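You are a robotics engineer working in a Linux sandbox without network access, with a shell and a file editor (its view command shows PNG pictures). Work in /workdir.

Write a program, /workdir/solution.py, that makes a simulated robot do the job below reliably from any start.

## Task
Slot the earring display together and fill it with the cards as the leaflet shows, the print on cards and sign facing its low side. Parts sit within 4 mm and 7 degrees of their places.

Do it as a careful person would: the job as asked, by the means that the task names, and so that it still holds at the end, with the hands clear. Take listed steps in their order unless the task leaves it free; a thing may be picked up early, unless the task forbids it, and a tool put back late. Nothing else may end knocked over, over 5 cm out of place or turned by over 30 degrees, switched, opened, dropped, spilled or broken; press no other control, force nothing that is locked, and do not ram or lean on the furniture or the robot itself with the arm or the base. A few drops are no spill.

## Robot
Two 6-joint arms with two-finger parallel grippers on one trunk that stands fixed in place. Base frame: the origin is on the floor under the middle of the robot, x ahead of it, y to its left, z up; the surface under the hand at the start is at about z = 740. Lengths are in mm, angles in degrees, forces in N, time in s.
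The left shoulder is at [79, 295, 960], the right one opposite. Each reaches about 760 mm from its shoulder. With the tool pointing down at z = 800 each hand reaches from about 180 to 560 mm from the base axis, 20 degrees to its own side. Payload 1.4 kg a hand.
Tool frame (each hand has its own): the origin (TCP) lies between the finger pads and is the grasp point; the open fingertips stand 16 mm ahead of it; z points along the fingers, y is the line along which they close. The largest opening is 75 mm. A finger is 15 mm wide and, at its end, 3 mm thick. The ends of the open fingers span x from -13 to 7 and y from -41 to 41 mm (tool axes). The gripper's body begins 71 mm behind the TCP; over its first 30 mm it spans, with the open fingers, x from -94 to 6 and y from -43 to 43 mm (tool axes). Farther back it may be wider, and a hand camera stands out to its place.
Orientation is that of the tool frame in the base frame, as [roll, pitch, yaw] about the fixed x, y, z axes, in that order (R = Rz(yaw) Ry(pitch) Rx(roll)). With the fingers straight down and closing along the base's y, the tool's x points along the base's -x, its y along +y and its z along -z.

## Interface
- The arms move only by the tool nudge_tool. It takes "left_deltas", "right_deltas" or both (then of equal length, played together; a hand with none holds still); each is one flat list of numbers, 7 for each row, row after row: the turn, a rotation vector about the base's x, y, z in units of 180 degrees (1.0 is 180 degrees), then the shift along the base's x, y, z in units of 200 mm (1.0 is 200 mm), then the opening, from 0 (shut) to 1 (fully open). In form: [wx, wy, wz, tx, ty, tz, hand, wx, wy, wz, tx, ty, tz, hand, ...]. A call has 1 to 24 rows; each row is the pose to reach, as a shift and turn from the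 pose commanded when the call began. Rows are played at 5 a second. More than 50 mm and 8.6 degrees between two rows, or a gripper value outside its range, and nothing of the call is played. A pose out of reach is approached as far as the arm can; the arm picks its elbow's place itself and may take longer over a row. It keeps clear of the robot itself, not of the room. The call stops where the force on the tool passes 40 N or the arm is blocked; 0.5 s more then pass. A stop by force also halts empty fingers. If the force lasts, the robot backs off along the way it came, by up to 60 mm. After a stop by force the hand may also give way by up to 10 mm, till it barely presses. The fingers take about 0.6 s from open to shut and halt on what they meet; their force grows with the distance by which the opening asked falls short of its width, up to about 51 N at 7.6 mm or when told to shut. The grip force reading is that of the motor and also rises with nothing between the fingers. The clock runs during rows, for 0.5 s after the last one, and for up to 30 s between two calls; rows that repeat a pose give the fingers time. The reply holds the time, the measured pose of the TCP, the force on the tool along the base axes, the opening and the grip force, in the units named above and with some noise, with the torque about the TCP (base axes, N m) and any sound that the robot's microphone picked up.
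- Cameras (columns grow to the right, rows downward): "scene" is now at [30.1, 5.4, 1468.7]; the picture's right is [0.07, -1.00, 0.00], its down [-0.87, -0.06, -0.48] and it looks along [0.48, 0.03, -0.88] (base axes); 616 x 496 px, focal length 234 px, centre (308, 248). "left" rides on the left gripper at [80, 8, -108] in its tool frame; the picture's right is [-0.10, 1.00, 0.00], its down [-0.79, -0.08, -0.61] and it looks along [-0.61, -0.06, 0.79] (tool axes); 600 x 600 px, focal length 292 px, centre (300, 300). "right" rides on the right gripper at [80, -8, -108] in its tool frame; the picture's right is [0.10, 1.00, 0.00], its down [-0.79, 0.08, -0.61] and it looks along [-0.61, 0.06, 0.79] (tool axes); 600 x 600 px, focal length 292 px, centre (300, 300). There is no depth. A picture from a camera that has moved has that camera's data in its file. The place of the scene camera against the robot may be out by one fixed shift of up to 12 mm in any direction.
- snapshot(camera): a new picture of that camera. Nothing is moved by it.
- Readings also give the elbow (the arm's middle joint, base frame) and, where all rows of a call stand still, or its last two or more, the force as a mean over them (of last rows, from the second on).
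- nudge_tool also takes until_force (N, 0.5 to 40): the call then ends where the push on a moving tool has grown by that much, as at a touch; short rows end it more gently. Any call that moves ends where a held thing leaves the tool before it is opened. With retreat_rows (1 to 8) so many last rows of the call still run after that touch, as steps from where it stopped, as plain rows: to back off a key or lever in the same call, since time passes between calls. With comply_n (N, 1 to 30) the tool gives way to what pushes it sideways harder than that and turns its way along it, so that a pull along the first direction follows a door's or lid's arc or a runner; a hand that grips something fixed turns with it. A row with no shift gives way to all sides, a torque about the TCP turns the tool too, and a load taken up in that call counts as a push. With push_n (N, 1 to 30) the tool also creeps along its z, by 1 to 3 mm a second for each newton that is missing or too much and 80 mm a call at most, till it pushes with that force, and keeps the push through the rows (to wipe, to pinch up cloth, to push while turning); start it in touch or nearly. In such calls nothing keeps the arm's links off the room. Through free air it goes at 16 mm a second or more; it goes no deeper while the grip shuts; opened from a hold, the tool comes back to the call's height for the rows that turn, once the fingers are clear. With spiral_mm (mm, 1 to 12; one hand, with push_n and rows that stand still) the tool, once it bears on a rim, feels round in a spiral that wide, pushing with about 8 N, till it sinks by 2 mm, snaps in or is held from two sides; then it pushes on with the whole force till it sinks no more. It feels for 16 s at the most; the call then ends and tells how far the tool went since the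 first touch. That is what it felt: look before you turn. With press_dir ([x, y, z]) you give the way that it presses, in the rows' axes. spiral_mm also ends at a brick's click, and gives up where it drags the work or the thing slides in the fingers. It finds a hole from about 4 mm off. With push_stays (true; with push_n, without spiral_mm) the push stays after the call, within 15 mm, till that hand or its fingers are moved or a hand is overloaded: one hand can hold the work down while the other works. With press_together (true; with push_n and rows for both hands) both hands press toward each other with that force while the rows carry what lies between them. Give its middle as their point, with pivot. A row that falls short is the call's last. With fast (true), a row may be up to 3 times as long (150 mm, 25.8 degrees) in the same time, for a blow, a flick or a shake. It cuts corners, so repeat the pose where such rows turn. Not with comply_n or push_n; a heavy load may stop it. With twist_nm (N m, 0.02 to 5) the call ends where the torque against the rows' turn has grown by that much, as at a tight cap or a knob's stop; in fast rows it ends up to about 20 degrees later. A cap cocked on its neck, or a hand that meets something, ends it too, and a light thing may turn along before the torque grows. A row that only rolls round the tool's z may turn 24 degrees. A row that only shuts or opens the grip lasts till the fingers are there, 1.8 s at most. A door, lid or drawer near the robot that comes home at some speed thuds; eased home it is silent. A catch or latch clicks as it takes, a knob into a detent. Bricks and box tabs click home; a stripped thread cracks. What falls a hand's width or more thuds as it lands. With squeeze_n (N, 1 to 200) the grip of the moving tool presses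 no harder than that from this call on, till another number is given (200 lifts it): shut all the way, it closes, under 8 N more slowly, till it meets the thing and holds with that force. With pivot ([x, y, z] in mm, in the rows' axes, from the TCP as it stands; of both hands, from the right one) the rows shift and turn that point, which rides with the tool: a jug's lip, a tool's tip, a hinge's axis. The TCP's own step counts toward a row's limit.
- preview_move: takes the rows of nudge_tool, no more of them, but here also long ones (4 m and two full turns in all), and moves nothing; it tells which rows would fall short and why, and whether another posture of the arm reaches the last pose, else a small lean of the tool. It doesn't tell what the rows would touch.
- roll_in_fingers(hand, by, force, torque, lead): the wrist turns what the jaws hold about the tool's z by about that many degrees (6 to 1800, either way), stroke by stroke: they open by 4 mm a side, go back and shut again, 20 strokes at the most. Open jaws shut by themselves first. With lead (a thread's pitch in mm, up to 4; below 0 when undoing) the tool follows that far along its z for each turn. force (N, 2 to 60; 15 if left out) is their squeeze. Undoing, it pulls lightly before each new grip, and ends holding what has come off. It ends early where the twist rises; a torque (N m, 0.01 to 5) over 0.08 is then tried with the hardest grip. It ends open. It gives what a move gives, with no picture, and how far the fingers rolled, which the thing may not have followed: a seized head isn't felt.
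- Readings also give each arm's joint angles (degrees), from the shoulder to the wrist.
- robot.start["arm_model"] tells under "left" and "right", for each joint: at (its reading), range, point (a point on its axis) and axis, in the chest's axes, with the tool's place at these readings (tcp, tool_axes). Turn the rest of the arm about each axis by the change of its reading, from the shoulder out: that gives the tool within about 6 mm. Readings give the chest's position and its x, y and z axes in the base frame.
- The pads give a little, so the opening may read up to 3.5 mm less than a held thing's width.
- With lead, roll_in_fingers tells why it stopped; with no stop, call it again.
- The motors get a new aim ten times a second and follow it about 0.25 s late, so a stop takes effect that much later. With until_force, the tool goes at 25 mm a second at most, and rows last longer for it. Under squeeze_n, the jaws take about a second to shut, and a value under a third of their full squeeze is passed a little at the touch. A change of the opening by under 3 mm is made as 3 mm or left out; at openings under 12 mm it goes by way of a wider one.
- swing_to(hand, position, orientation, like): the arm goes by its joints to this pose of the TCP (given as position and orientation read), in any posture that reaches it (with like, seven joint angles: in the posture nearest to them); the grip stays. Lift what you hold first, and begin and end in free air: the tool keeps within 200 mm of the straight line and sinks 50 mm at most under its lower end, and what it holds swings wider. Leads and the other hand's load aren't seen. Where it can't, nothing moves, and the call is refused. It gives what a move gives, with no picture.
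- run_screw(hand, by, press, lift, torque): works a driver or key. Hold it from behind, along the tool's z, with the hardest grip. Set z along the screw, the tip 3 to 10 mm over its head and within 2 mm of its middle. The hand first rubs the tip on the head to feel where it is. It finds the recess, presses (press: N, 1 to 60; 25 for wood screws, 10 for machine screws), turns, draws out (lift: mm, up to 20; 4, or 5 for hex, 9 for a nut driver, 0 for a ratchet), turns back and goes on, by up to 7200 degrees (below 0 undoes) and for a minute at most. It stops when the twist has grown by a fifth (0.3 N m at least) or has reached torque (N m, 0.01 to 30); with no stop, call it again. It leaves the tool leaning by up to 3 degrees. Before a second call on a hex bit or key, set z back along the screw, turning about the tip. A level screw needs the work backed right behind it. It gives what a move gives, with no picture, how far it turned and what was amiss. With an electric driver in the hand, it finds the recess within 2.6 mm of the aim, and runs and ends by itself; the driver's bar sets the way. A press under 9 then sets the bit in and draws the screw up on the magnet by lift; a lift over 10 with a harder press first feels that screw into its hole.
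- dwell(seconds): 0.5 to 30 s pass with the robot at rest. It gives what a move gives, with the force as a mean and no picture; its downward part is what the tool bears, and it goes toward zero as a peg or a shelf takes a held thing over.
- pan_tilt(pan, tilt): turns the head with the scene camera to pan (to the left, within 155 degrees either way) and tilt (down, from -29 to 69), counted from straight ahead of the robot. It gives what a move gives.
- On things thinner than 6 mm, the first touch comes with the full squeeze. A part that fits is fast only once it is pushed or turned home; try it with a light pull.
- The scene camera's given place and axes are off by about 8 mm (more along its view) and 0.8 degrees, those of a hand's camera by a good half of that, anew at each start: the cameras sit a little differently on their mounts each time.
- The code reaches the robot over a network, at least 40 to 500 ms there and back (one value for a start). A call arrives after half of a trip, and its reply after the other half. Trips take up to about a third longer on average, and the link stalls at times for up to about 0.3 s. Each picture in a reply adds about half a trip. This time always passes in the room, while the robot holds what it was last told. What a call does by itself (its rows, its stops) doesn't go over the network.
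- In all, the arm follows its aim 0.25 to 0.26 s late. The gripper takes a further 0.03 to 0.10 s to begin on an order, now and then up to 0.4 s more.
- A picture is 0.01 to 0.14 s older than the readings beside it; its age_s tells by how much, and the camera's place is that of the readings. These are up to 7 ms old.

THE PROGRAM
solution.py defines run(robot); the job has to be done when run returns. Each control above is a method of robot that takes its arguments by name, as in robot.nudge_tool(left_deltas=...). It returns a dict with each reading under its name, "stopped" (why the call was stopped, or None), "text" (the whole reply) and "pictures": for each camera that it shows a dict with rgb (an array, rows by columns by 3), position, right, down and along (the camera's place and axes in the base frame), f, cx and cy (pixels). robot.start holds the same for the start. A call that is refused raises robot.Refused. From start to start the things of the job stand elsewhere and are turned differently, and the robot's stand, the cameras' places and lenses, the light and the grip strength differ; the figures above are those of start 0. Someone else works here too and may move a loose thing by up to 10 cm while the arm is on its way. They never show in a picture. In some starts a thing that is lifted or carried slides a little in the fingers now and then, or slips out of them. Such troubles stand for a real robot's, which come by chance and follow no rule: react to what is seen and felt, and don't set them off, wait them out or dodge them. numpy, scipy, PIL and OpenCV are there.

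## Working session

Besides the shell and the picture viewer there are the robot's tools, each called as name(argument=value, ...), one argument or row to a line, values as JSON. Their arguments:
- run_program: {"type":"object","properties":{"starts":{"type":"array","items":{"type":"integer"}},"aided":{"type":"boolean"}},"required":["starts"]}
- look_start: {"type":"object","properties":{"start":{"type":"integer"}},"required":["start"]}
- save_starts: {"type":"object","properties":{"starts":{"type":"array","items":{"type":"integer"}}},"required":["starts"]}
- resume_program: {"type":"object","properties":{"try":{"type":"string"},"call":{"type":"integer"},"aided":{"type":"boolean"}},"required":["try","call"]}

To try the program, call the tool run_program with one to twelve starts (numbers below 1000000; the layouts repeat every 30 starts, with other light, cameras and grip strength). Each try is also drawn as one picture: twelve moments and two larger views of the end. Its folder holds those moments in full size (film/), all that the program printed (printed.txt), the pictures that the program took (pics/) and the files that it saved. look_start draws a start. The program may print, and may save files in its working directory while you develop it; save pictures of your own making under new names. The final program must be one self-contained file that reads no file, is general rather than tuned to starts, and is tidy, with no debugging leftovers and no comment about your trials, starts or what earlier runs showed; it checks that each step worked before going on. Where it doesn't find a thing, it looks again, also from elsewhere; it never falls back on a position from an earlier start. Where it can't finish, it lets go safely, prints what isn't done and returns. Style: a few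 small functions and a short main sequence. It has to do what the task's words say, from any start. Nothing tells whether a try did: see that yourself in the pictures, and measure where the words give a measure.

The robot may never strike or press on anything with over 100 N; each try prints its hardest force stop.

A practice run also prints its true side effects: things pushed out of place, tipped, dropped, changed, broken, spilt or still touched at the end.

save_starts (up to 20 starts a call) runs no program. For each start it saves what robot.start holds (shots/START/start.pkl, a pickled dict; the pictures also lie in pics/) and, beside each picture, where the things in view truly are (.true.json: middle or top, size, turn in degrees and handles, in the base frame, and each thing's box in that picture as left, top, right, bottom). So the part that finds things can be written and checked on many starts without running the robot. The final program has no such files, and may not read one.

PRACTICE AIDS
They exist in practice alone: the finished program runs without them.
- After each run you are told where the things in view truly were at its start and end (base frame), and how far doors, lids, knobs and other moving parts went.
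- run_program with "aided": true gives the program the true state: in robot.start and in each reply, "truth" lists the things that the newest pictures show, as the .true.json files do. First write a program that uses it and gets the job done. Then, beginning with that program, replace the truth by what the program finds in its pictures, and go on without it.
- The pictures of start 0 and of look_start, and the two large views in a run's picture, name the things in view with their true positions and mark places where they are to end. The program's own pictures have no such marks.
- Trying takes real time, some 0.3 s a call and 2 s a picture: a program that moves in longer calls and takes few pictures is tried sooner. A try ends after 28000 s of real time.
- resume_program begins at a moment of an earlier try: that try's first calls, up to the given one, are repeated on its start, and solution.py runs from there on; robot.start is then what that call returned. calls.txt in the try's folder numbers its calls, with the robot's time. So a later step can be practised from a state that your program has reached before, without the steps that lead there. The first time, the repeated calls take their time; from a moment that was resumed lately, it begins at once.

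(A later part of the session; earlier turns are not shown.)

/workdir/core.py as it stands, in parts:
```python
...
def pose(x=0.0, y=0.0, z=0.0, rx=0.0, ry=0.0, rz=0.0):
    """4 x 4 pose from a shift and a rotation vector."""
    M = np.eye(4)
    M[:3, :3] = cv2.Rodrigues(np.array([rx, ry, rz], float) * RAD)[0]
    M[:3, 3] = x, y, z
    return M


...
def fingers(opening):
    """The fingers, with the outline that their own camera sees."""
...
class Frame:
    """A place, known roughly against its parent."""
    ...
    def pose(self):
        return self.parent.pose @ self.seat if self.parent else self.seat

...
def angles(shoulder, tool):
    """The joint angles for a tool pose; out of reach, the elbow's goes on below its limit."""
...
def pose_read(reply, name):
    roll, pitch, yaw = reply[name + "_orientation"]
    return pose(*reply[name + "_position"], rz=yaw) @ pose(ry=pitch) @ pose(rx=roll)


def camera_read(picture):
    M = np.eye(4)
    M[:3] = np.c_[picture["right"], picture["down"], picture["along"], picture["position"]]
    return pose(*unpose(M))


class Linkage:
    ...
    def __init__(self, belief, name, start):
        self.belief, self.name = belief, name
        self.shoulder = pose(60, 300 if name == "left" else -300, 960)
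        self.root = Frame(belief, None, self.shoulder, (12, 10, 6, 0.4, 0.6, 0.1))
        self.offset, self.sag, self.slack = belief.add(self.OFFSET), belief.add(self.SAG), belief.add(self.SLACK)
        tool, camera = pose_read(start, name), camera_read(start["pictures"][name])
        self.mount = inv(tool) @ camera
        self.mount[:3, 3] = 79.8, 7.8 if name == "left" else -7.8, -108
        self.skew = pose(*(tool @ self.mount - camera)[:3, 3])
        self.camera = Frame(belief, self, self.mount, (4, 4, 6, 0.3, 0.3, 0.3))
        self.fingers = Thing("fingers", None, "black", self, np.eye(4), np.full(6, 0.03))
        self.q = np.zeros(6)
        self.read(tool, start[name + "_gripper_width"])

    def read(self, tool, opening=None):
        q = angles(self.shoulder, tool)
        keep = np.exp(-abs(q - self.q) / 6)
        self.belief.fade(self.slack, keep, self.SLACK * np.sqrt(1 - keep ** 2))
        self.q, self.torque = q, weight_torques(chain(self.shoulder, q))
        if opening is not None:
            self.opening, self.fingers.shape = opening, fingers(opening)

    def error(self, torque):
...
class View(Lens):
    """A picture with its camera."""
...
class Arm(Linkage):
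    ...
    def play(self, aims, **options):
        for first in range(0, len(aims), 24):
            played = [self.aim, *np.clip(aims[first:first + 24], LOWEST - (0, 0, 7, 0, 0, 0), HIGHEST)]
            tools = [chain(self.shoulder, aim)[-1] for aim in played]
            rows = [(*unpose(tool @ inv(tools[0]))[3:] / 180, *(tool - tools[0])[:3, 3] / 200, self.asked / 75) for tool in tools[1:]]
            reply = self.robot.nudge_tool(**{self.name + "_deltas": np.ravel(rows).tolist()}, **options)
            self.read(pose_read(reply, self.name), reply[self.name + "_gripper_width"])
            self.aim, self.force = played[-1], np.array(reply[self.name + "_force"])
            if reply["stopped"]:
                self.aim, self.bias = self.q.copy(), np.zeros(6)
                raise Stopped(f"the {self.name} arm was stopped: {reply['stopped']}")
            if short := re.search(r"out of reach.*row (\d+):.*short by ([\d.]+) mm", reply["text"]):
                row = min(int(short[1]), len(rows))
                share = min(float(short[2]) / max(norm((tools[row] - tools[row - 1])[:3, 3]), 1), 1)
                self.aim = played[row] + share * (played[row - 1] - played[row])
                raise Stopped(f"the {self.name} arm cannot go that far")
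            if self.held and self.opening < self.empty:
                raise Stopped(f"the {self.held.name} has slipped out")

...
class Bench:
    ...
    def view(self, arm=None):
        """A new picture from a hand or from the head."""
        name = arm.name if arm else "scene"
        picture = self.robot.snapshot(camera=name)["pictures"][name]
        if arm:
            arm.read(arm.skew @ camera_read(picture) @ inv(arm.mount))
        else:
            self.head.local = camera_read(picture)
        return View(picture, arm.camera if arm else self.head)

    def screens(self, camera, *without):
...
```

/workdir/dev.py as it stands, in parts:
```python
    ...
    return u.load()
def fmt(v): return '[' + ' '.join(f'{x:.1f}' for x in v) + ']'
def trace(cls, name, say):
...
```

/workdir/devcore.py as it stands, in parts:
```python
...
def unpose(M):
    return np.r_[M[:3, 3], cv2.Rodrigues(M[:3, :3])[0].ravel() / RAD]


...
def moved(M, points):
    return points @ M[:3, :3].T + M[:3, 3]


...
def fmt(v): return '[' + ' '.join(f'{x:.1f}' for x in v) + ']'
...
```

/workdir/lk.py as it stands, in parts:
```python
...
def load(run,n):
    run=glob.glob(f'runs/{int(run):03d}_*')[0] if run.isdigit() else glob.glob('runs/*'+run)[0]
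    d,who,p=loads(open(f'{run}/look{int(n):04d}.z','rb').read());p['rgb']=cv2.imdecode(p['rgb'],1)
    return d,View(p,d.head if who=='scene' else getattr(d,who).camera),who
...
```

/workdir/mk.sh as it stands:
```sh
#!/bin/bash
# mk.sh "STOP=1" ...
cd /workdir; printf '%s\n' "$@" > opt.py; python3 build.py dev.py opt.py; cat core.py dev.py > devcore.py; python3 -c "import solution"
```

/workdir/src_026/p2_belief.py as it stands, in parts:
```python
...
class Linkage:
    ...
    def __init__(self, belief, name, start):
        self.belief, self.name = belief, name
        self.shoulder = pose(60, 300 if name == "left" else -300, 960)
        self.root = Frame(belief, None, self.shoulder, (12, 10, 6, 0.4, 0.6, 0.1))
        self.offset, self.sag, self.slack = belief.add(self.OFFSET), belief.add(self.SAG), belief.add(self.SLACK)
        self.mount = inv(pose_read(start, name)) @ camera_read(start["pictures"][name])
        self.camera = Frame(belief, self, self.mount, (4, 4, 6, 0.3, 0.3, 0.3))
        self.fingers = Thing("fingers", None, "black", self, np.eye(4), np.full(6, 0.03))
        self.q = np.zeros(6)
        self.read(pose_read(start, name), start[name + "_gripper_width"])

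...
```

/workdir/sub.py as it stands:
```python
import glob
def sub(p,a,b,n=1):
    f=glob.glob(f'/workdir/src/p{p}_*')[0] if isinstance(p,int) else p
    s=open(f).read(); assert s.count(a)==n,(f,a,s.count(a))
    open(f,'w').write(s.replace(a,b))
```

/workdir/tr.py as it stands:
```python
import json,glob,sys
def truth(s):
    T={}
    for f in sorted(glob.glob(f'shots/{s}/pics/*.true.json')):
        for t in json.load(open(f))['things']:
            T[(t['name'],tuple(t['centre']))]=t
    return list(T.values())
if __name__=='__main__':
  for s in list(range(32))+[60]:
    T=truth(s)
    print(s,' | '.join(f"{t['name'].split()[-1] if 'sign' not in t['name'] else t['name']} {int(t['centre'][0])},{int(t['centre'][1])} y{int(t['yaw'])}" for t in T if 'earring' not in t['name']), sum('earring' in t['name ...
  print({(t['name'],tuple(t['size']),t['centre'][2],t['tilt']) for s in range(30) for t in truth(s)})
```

run_program(
  starts=[6,17,4],
)

```text
start 6: the program ran to its end; ended at 135 s after 66 calls; force stops 0; side effects: none; picture: runs/036_start6/film.png
truly, at the start (base frame, mm): display base middle [565.0, -168.0, 751.0], turned -115.0 degrees; stepped side middle [477.0, -440.0, 834.0], turned -83.0 degrees; stepped side middle [484.0, -491.0, 834.0], turned -83.0 degrees; slotted rail middle [333.0, 77.0, 749.0], turned 91.0 degrees; slotted rail middle [338.0, -200.0, 749.0], turned -84.0 degrees; slotted rail middle [393.0, -21.0, 749.0], turned -89.0 degrees; green earring card middle [528.0, 145.0, 775.0], turned -101.0 degrees; green earring card middle [484.0, 221.0, 775.0], turned -101.0 degrees; green earring card middle [571.0, 69.0, 775.0], turned -101.0 degrees; yellow earring card middle [458.0, 92.0, 775.0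], turned -101.0 degrees; yellow earring card middle [598.0, 198.0, 775.0], turned -101.0 degrees; yellow earring card middle [541.0, 210.0, 775.0], turned -101.0 degrees; red earring card middle [584.0, 133.0, 775.0], turned -101.0 degrees; red earring card middle [515.0, 80.0, 775.0], turned -101.0 degrees; red earring card middle [471.0, 156.0, 775.0], turned -101.0 degrees; blue sign middle [471.0, -388.0, 768.0], turned -173.0 degrees
truly, at the end (base frame, mm): display base middle [565.0, -168.0, 751.0], turned -115.0 degrees; stepped side middle [477.0, -440.0, 834.0], turned -83.0 degrees; stepped side middle [484.0, -491.0, 834.0], turned -83.0 degrees; slotted rail middle [333.0, 77.0, 749.0], turned 91.0 degrees; slotted rail middle [338.0, -200.0, 749.0], turned -84.0 degrees; slotted rail middle [393.0, -21.0, 749.0], turned -89.0 degrees; green earring card middle [528.0, 145.0, 775.0], turned -101.0 degrees; green earring card middle [484.0, 221.0, 775.0], turned -101.0 degrees; green earring card middle [571.0, 69.0, 775.0], turned -101.0 degrees; yellow earring card middle [458.0, 92.0, 775.0], turned -101.0 degrees; yellow earring card middle [598.0, 198.0, 775.0], turned -101.0 degrees; yellow earring card middle [541.0, 210.0, 775.0], turned -101.0 degrees; red earring card middle [584.0, 133.0, 775.0], turned -101.0 degrees; red earring card middle [515.0, 80.0, 775.0], turned -101.0 degrees; red earring card middle [471.0, 156.0, 775.0], turned -101.0 degrees; blue sign middle [471.0, -388.0, 768.0], turned -173.0 degrees

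start 17: the program ran to its end; ended at 146 s after 67 calls; force stops 0; side effects: none; picture: runs/036_start17/film.png
truly, at the start (base frame, mm): display base middle [516.0, -67.0, 751.0], turned 35.0 degrees; stepped side middle [548.0, -300.0, 834.0], turned -92.0 degrees; stepped side middle [546.0, -352.0, 834.0], turned -92.0 degrees; slotted rail middle [289.0, 227.0, 749.0], turned -87.0 degrees; slotted rail middle [290.0, -247.0, 749.0], turned -100.0 degrees; slotted rail middle [344.0, 47.0, 749.0], turned -89.0 degrees; green earring card middle [522.0, 235.0, 775.0], turned -117.0 degrees; green earring card middle [500.0, 320.0, 775.0], turned -117.0 degrees; green earring card middle [543.0, 149.0, 775.0], turned -117.0 degrees; yellow earring card middle [440.0, 202.0, 775.0], turned -117.0 degrees; yellow earring card middle [604.0, 267.0, 775.0], turned -117.0 degrees; yellow earring card middle [552.0, 293.0, 775.0], turned -117.0 degrees; red earring card middle [573.0, 208.0, 775.0], turned -117.0 degrees; red earring card middle [491.0, 176.0, 775.0], turned -117.0 degrees; red earring card middle [470.0, 261.0, 775.0], turned -117.0 degrees; blue sign middle [550.0, -248.0, 768.0], turned 178.0 degrees
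truly, at the end (base frame, mm): display base middle [516.0, -67.0, 751.0], turned 35.0 degrees; stepped side middle [548.0, -300.0, 834.0], turned -92.0 degrees; stepped side middle [546.0, -352.0, 834.0], turned -92.0 degrees; slotted rail middle [289.0, 227.0, 749.0], turned -87.0 degrees; slotted rail middle [290.0, -247.0, 749.0], turned -100.0 degrees; slotted rail middle [344.0, 47.0, 749.0], turned -89.0 degrees; green earring card middle [522.0, 235.0, 775.0], turned -117.0 degrees; green earring card middle [500.0, 320.0, 775.0], turned -117.0 degrees; green earring card middle [543.0, 149.0, 775.0], turned -117.0 degrees; yellow earring card middle [440.0, 202.0, 775.0], turned -117.0 degrees; yellow earring card middle [604.0, 267.0, 775.0], turned -117.0 degrees; yellow earring card middle [552.0, 293.0, 775.0], turned -117.0 degrees; red earring card middle [573.0, 208.0, 775.0], turned -117.0 degrees; red earring card middle [491.0, 176.0, 775.0], turned -117.0 degrees; red earring card middle [470.0, 261.0, 775.0], turned -117.0 degrees; blue sign middle [550.0, -248.0, 768.0], turned 178.0 degrees

start 4: the program ran to its end; ended at 145 s after 67 calls; force stops 0; side effects: none; picture: runs/036_start4/film.png
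truly, at the start (base frame, mm): display base middle [462.0, -201.0, 751.0], turned 2.0 degrees; stepped side middle [451.0, -406.0, 834.0], turned -104.0 degrees; stepped side middle [439.0, -456.0, 834.0], turned -104.0 degrees; slotted rail middle [218.0, 110.0, 749.0], turned -87.0 degrees; slotted rail middle [244.0, -239.0, 749.0], turned 97.0 degrees; slotted rail middle [341.0, 43.0, 749.0], turned -95.0 degrees; green earring card middle [506.0, 114.0, 775.0], turned -117.0 degrees; green earring card middle [485.0, 199.0, 775.0], turned -117.0 degrees; green earring card middle [528.0, 29.0, 775.0], turned -117.0 degrees; yellow earring card middle [425.0, 82.0, 775.0], turned -117.0 degrees; yellow earring card middle [588.0, 146.0, 775.0], turned -117.0 degrees; yellow earring card middle [537.0, 173.0, 775.0], turned -117.0 degrees; red earring card middle [558.0, 87.0, 775.0], turned -117.0 degrees; red earring card middle [476.0, 55.0, 775.0], turned -117.0 degrees; red earring card middle [455.0, 141.0, 775.0], turned -117.0 degrees; blue sign middle [464.0, -355.0, 768.0], turned 166.0 degrees
truly, at the end (base frame, mm): display base middle [462.0, -201.0, 751.0], turned 2.0 degrees; stepped side middle [451.0, -406.0, 834.0], turned -104.0 degrees; stepped side middle [439.0, -456.0, 834.0], turned -104.0 degrees; slotted rail middle [218.0, 110.0, 749.0], turned -87.0 degrees; slotted rail middle [244.0, -239.0, 749.0], turned 97.0 degrees; slotted rail middle [341.0, 43.0, 749.0], turned -95.0 degrees; green earring card middle [506.0, 114.0, 775.0], turned -117.0 degrees; green earring card middle [485.0, 199.0, 775.0], turned -117.0 degrees; green earring card middle [528.0, 29.0, 775.0], turned -117.0 degrees; yellow earring card middle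 [425.0, 82.0, 775.0], turned -117.0 degrees; yellow earring card middle [588.0, 146.0, 775.0], turned -117.0 degrees; yellow earring card middle [537.0, 173.0, 775.0], turned -117.0 degrees; red earring card middle [558.0, 87.0, 775.0], turned -117.0 degrees; red earring card middle [476.0, 55.0, 775.0], turned -117.0 degrees; red earring card middle [455.0, 141.0, 775.0], turned -117.0 degrees; blue sign middle [464.0, -355.0, 768.0], turned 166.0 degrees
truly, parts that move: brown card box right front ear turns from 90 (shut) to 0 (open) degrees: 0 at the start, 0 to 0 on the way, 0 at the end; brown card box inner wall turns from 90 (shut) to 0 (open) degrees: 0 at the start, 0 to 0 on the way, 0 at the end; brown card box wall top turns from 90 (shut) to 0 (open) degrees: -0 at the start, -0 to -0 on the way, -0 at the end; brown card box front wall turns from 90 (shut) to 0 (open) degrees: -0 at the start, -0 to -0 on the way, -0 at the end
```

```bash
cd /workdir && python3 - <<'E'
from devcore import *
import pickle
for s in (6,17,4):
    D=pickle.load(open(f'runs/036_start{s}/skew.pkl','rb'))
    for name in ('left','right'):
        rows=[r for r in D if r[0]==name]; m=np.array((79.8,7.8 if name=='left' else -7.8,-108))
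        W=np.array([moved(r[2],m)-r[3][:3,3] for r in rows]); settle=np.array([norm((r[1]-r[2])[:3,3]) for r in rows])
        A=np.concatenate([np.c_[np.eye(3),r[2][:3,:3]] for r in rows]); 
        res={}
        for lab,cols in (('world',slice(0,3)),('tool',slice(3,6)),('both',slice(0,6))):
            x=np.linalg.lstsq(A[:,cols],W.ravel(),rcond=None)[0]; res[lab]=(fmt(x),round(np.std(A[:,cols]@x-W.ravel()),2))
        rot=np.array([unpose(inv(inv(rows[0][2])@rows[0][3])@inv(r[2])@r[3])[3:] for r in rows])
        print(s,name,res,'settle',settle.max().round(2),'rot',rot.std(0).round(2))
        if (s,name) in((6,'right'),(17,'left')):
            for r,w in zip(rows,W): print('   ',fmt(w),'tool',fmt(w@r[2][:3,:3]),fmt(r[4]))
E
```

```text
6 left {'world': ('[-0.4 -0.2 0.1]', np.float64(0.15)), 'tool': ('[0.2 -0.2 -0.2]', np.float64(0.21)), 'both': ('[-0.4 -0.3 -0.2 -0.0 0.0 -0.3]', np.float64(0.14))} settle 0.2 rot [0.03 0.03 0.03]
6 right {'world': ('[1.7 -0.8 4.3]', np.float64(1.71)), 'tool': ('[-4.4 0.0 -3.2]', np.float64(0.62)), 'both': ('[1.2 -0.5 0.5 -3.6 0.3 -3.1]', np.float64(0.17))} settle 0.33 rot [0.04 0.05 0.04]
    [4.7 0.1 3.5] tool [-4.7 0.1 -3.5] [29.0 12.3 0.0 94.7 72.7 89.6 29.0]
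    [2.6 -1.3 5.1] tool [-4.7 -0.0 -3.4] [18.7 -22.6 0.0 110.5 56.6 71.0 12.3]
    [2.7 -0.3 5.4] tool [-5.1 -0.4 -3.2] [36.4 -19.1 0.0 117.7 51.7 101.8 26.4]
    [0.8 2.1 4.8] tool [-4.3 -0.9 -3.0] [3.5 -12.6 0.0 119.8 38.6 80.2 -48.7]
    [-0.5 -2.1 4.7] tool [-4.2 1.4 -2.6] [7.6 -14.3 0.0 120.9 40.9 122.3 83.6]
    [1.1 3.0 3.6] tool [-3.4 -1.1 -3.1] [27.4 12.8 0.0 80.2 75.8 91.8 -52.8]
    [1.0 -5.2 1.3] tool [-4.1 1.5 -3.3] [14.3 -18.2 0.0 119.6 43.0 65.6 103.2]
    [2.5 -2.6 4.8] tool [-5.1 0.7 -3.1] [2.5 -14.4 0.0 97.9 70.4 94.4 43.2]
    [2.4 -2.0 4.8] tool [-5.0 0.4 -2.7] [9.3 -28.1 0.0 118.8 48.0 79.1 26.6]
    [-0.3 0.7 4.8] tool [-3.2 -1.2 -3.5] [-18.8 -2.8 0.0 102.5 61.7 54.2 -92.6]
17 left {'world': ('[-4.0 1.2 4.0]', np.float64(2.02)), 'tool': ('[4.1 0.2 -5.3]', np.float64(0.19)), 'both': ('[0.0 -0.3 0.0 4.2 0.4 -5.3]', np.float64(0.15))} settle 0.14 rot [0.04 0.04 0.03]
    [-4.2 0.3 5.6] tool [4.1 0.2 -5.6] [10.5 17.3 0.0 88.3 73.9 89.3 10.6]
    [-4.9 3.7 2.3] tool [3.9 -0.2 -5.3] [22.6 -16.1 0.0 101.1 62.1 81.6 -14.4]
    [-5.6 3.2 2.0] tool [4.2 0.3 -5.3] [0.5 -3.7 0.0 102.1 41.7 87.2 -38.6]
    [-4.2 -3.1 4.9] tool [4.7 0.1 -5.4] [25.3 -13.8 0.0 98.5 68.6 88.5 90.8]
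    [-3.9 0.3 5.5] tool [4.3 0.5 -5.2] [18.4 5.1 0.0 89.2 73.4 65.3 60.9]
    [-1.2 3.4 5.3] tool [3.9 0.4 -5.1] [35.1 16.6 0.0 77.5 75.6 103.5 -54.8]
    [-2.3 5.2 3.7] tool [4.1 0.3 -5.4] [21.1 13.1 0.0 84.9 57.2 84.8 -55.0]
    [-5.0 -4.2 2.7] tool [4.3 0.1 -5.6] [-2.3 11.2 0.0 72.0 70.3 104.7 40.3]
    [-5.2 3.1 2.4] tool [4.0 0.2 -5.2] [-3.5 -6.1 0.0 98.7 57.9 77.8 -34.3]
    [-3.9 -0.1 5.3] tool [4.0 0.1 -5.2] [0.8 12.0 0.0 91.7 76.9 98.8 -8.6]
17 right {'world': ('[0.4 0.9 0.6]', np.float64(0.13)), 'tool': ('[-0.5 0.6 -0.2]', np.float64(0.35)), 'both': ('[0.4 0.9 0.5 -0.1 0.0 -0.1]', np.float64(0.12))} settle 0.14 rot [0.04 0.05 0.04]
4 left {'world': ('[0.4 0.0 -0.0]', np.float64(0.18)), 'tool': ('[-0.3 0.1 0.1]', np.float64(0.24)), 'both': ('[0.5 -0.0 -0.3 -0.0 0.1 -0.3]', np.float64(0.17))} settle 0.14 rot [0.04 0.06 0.03]
4 right {'world': ('[-2.0 0.9 1.5]', np.float64(0.49)), 'tool': ('[1.1 0.7 -2.1]', np.float64(0.73)), 'both': ('[-1.1 1.2 0.6 0.7 -0.1 -1.3]', np.float64(0.15))} settle 0.54 rot [0.05 0.03 0.03]
```

```bash
cd /workdir
cat > ed.py <<'E'
from sub import sub
sub(2,'''        tool, camera = pose_read(start, name), camera_read(start["pictures"][name])
        self.mount = inv(tool) @ camera
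        self.mount[:3, 3] = 79.8, 7.8 if name == "left" else -7.8, -108
        self.skew = pose(*(tool @ self.mount - camera)[:3, 3])
        self.camera = Frame(belief, self, self.mount, (4, 4, 6, 0.3, 0.3, 0.3))
''','''        mount = inv(pose_read(start, name)) @ camera_read(start["pictures"][name])
        self.camera = Frame(belief, self, mount, (4, 4, 6, 0.3, 0.3, 0.3))
''')
sub(2,'''        self.read(tool, start[name + "_gripper_width"])

    def read(self, tool, opening=None):
        q = angles(self.shoulder, tool)
''','''        self.read(start)

    def read(self, reply):
        q = angles(self.shoulder, pose_read(reply, self.name))
''')
sub(2,'''        if opening is not None:
            self.opening, self.fingers.shape = opening, fingers(opening)
''','''        self.opening = reply[self.name + "_gripper_width"]
        self.fingers.shape = fingers(self.opening)
''')
sub(4,'''            self.read(pose_read(reply, self.name), reply[self.name + "_gripper_width"])
''','''            self.read(reply)
''')
sub(5,'''        """A new picture from a hand or from the head."""
        name = arm.name if arm else "scene"
        picture = self.robot.snapshot(camera=name)["pictures"][name]
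        if arm:
            arm.read(arm.skew @ camera_read(picture) @ inv(arm.mount))
        else:
            self.head.local = camera_read(picture)
        return View(picture, arm.camera if arm else self.head)
''','''        """A new picture from a hand, once it has come to rest, or from the head."""
        if arm:
            arm.read(self.robot.dwell(seconds=0.5))
            return View(self.robot.snapshot(camera=arm.name)["pictures"][arm.name], arm.camera)
        picture = self.robot.snapshot(camera="scene")["pictures"]["scene"]
        self.head.local = camera_read(picture)
        return View(picture, self.head)
''')
E
python3 ed.py; grep -n "\.mount\|\.read(\|\.force" src/*.py fake.py dev.py | cut -c1-170; sed -n 1,29p fake.py | cut -c1-220
```

```text
src/p2_belief.py:167:        self.read(start)
src/p4_arm.py:39:            self.read(reply)
src/p4_arm.py:40:            self.aim, self.force = played[-1], np.array(reply[self.name + "_force"])
src/p5_bench.py:58:            arm.read(self.robot.dwell(seconds=0.5))
src/p7_handling.py:39:        self.depth, self.force, self.play, self.rims = map(np.array, JOINTS[shape])
src/p7_handling.py:186:            arm.grip(0, handle.force)
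src/p7_handling.py:188:            arm.grip(0, handle.force)
src/p7_handling.py:293:                pushes = self.steadying(part, seat) + [(point, seat.force * presses.pop(0) * DOWN)]
fake.py:50:    L=open(f'v/fake{st}.txt').read()
dev.py:80:    if who == 'never': log(f'   {who} {part.name} off{fmt(r)}' + (f' F{fmt(a.force)}' if isinstance(a, Arm) else ''))
dev.py:106:trace(Arm, 'pull', lambda s, r, tool, **k: sys._getframe(2).f_code.co_name in ('haul', 'draw_holder') and f'{s.name} {fmt(unpose(inv(tool)@s.pose))} F{fmt(s.fo
dev.py:129:trace(Handling, 'pinch', lambda s, r, arm, p, *a: (p.handle is not HANDLES[p.shape] or not r or all(a.held for a in s.arms)) and f'{p.name} {arm.name} {r} w{ar
from devcore import *
import devcore
from tr import truth
from multiprocessing import Pool
class Fake:
    class Refused(Exception): pass
    def __init__(s,S): s.start=S;s.p={n:pose_read(S,n) for n in('left','right')};s.n=0;s.t=0
    def pan_tilt(s,**k): pass
    def nudge_tool(s,**k):
        n='left' if 'left_deltas' in k else 'right';R=np.reshape(k[n+'_deltas'],(-1,7));s.n+=1;s.t+=len(R)/5+.8
        D=np.diff(np.r_[np.zeros((1,7)),R],axis=0);assert norm(D[:,3:6],axis=1).max()<.25
        r=R[-1];M=s.p[n].copy();M[:3,:3]=pose(0,0,0,*r[:3]*180)[:3,:3]@M[:3,:3];M[:3,3]+=r[3:6]*200;s.p[n]=M
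        from scipy.spatial.transform import Rotation as Ro
        return {n+'_position':M[:3,3],n+'_orientation':Ro.from_matrix(M[:3,:3]).as_euler('xyz',True),n+'_gripper_width':r[6]*75,n+'_force':[0,0,0],'stopped':None,'text':''}
Arm.FRICTION=Arm.FRICTION*0
class D(Display):
    def view(s,arm=None): s.robot.n+=1;return None
    def look(s,v): return {t:.8 for t in s.things}
    def insert(s,arm,part,seat):
        log('J3',int(arm.joints(seat.pose@inv(part.seat))[2]),part.name);arm.follow([arm.joints(seat.pose@inv(part.seat))]);s.robot.t+=20
Arm.alight=lambda s,tool,up:(s.follow([s.joints(tool)]),setattr(s,'errs',1))
_grip=Arm.grip
def grip(s,o,*a):
    _grip(s,o,*a)
    if o==0 and 'part' in sys._getframe(1).f_locals: s.opening=s.asked=sys._getframe(1).f_locals['part'].handle.width
Arm.grip=grip
def make(st):
    S=pickle.load(open(f'shots/{st}/start.pkl','rb'));T=truth(st);d=D(Fake(S));get=lambda k:[t for t in T if k in t['name']]
    P=lambda t,dy=0:pose(*t['centre'][:2],0,rz=t['yaw']+dy)
```

```bash
cd /workdir && cat > ed.py <<'E'
from sub import sub
sub(4,'''            self.aim, self.force = played[-1], np.array(reply[self.name + "_force"])
''','''            self.aim = played[-1]
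''')
sub('dev.py',"def fmt(v):","Arm.force = property(lambda s: np.array((getattr(s.robot, 'last', None) or {}).get(s.name + '_force', [0, 0, 0])))\ndef fmt(v):")
E
python3 ed.py; ./mk.sh STOP=99 'SLIP={CARD:.12,SIDE:.25,RAIL:.2,SIGN:.4}'; OMP_NUM_THREADS=1 timeout 500 python3 fake.py 2 7 17 24
```

```text
2 site[412.4 -10.3 -100.6] t1018 cpu75 hauls1 aside2 cards9 drawn[0.0 0.0] minJ3 [55, 57, 58, 58] []
7 site[385.0 -62.4 -83.1] t977 cpu75 hauls1 aside1 cards9 drawn[0.0 0.0] minJ3 [54, 60, 64, 67] []
17 site[381.0 -52.8 -93.5] t1085 cpu70 hauls1 aside2 cards11 drawn[-15.6 -15.6] minJ3 [58, 61, 62, 65] []
24 site[356.3 27.7 -87.3] t1029 cpu75 hauls1 aside1 cards10 drawn[-28.6 16.5] minJ3 [67, 68, 71, 71] []
```

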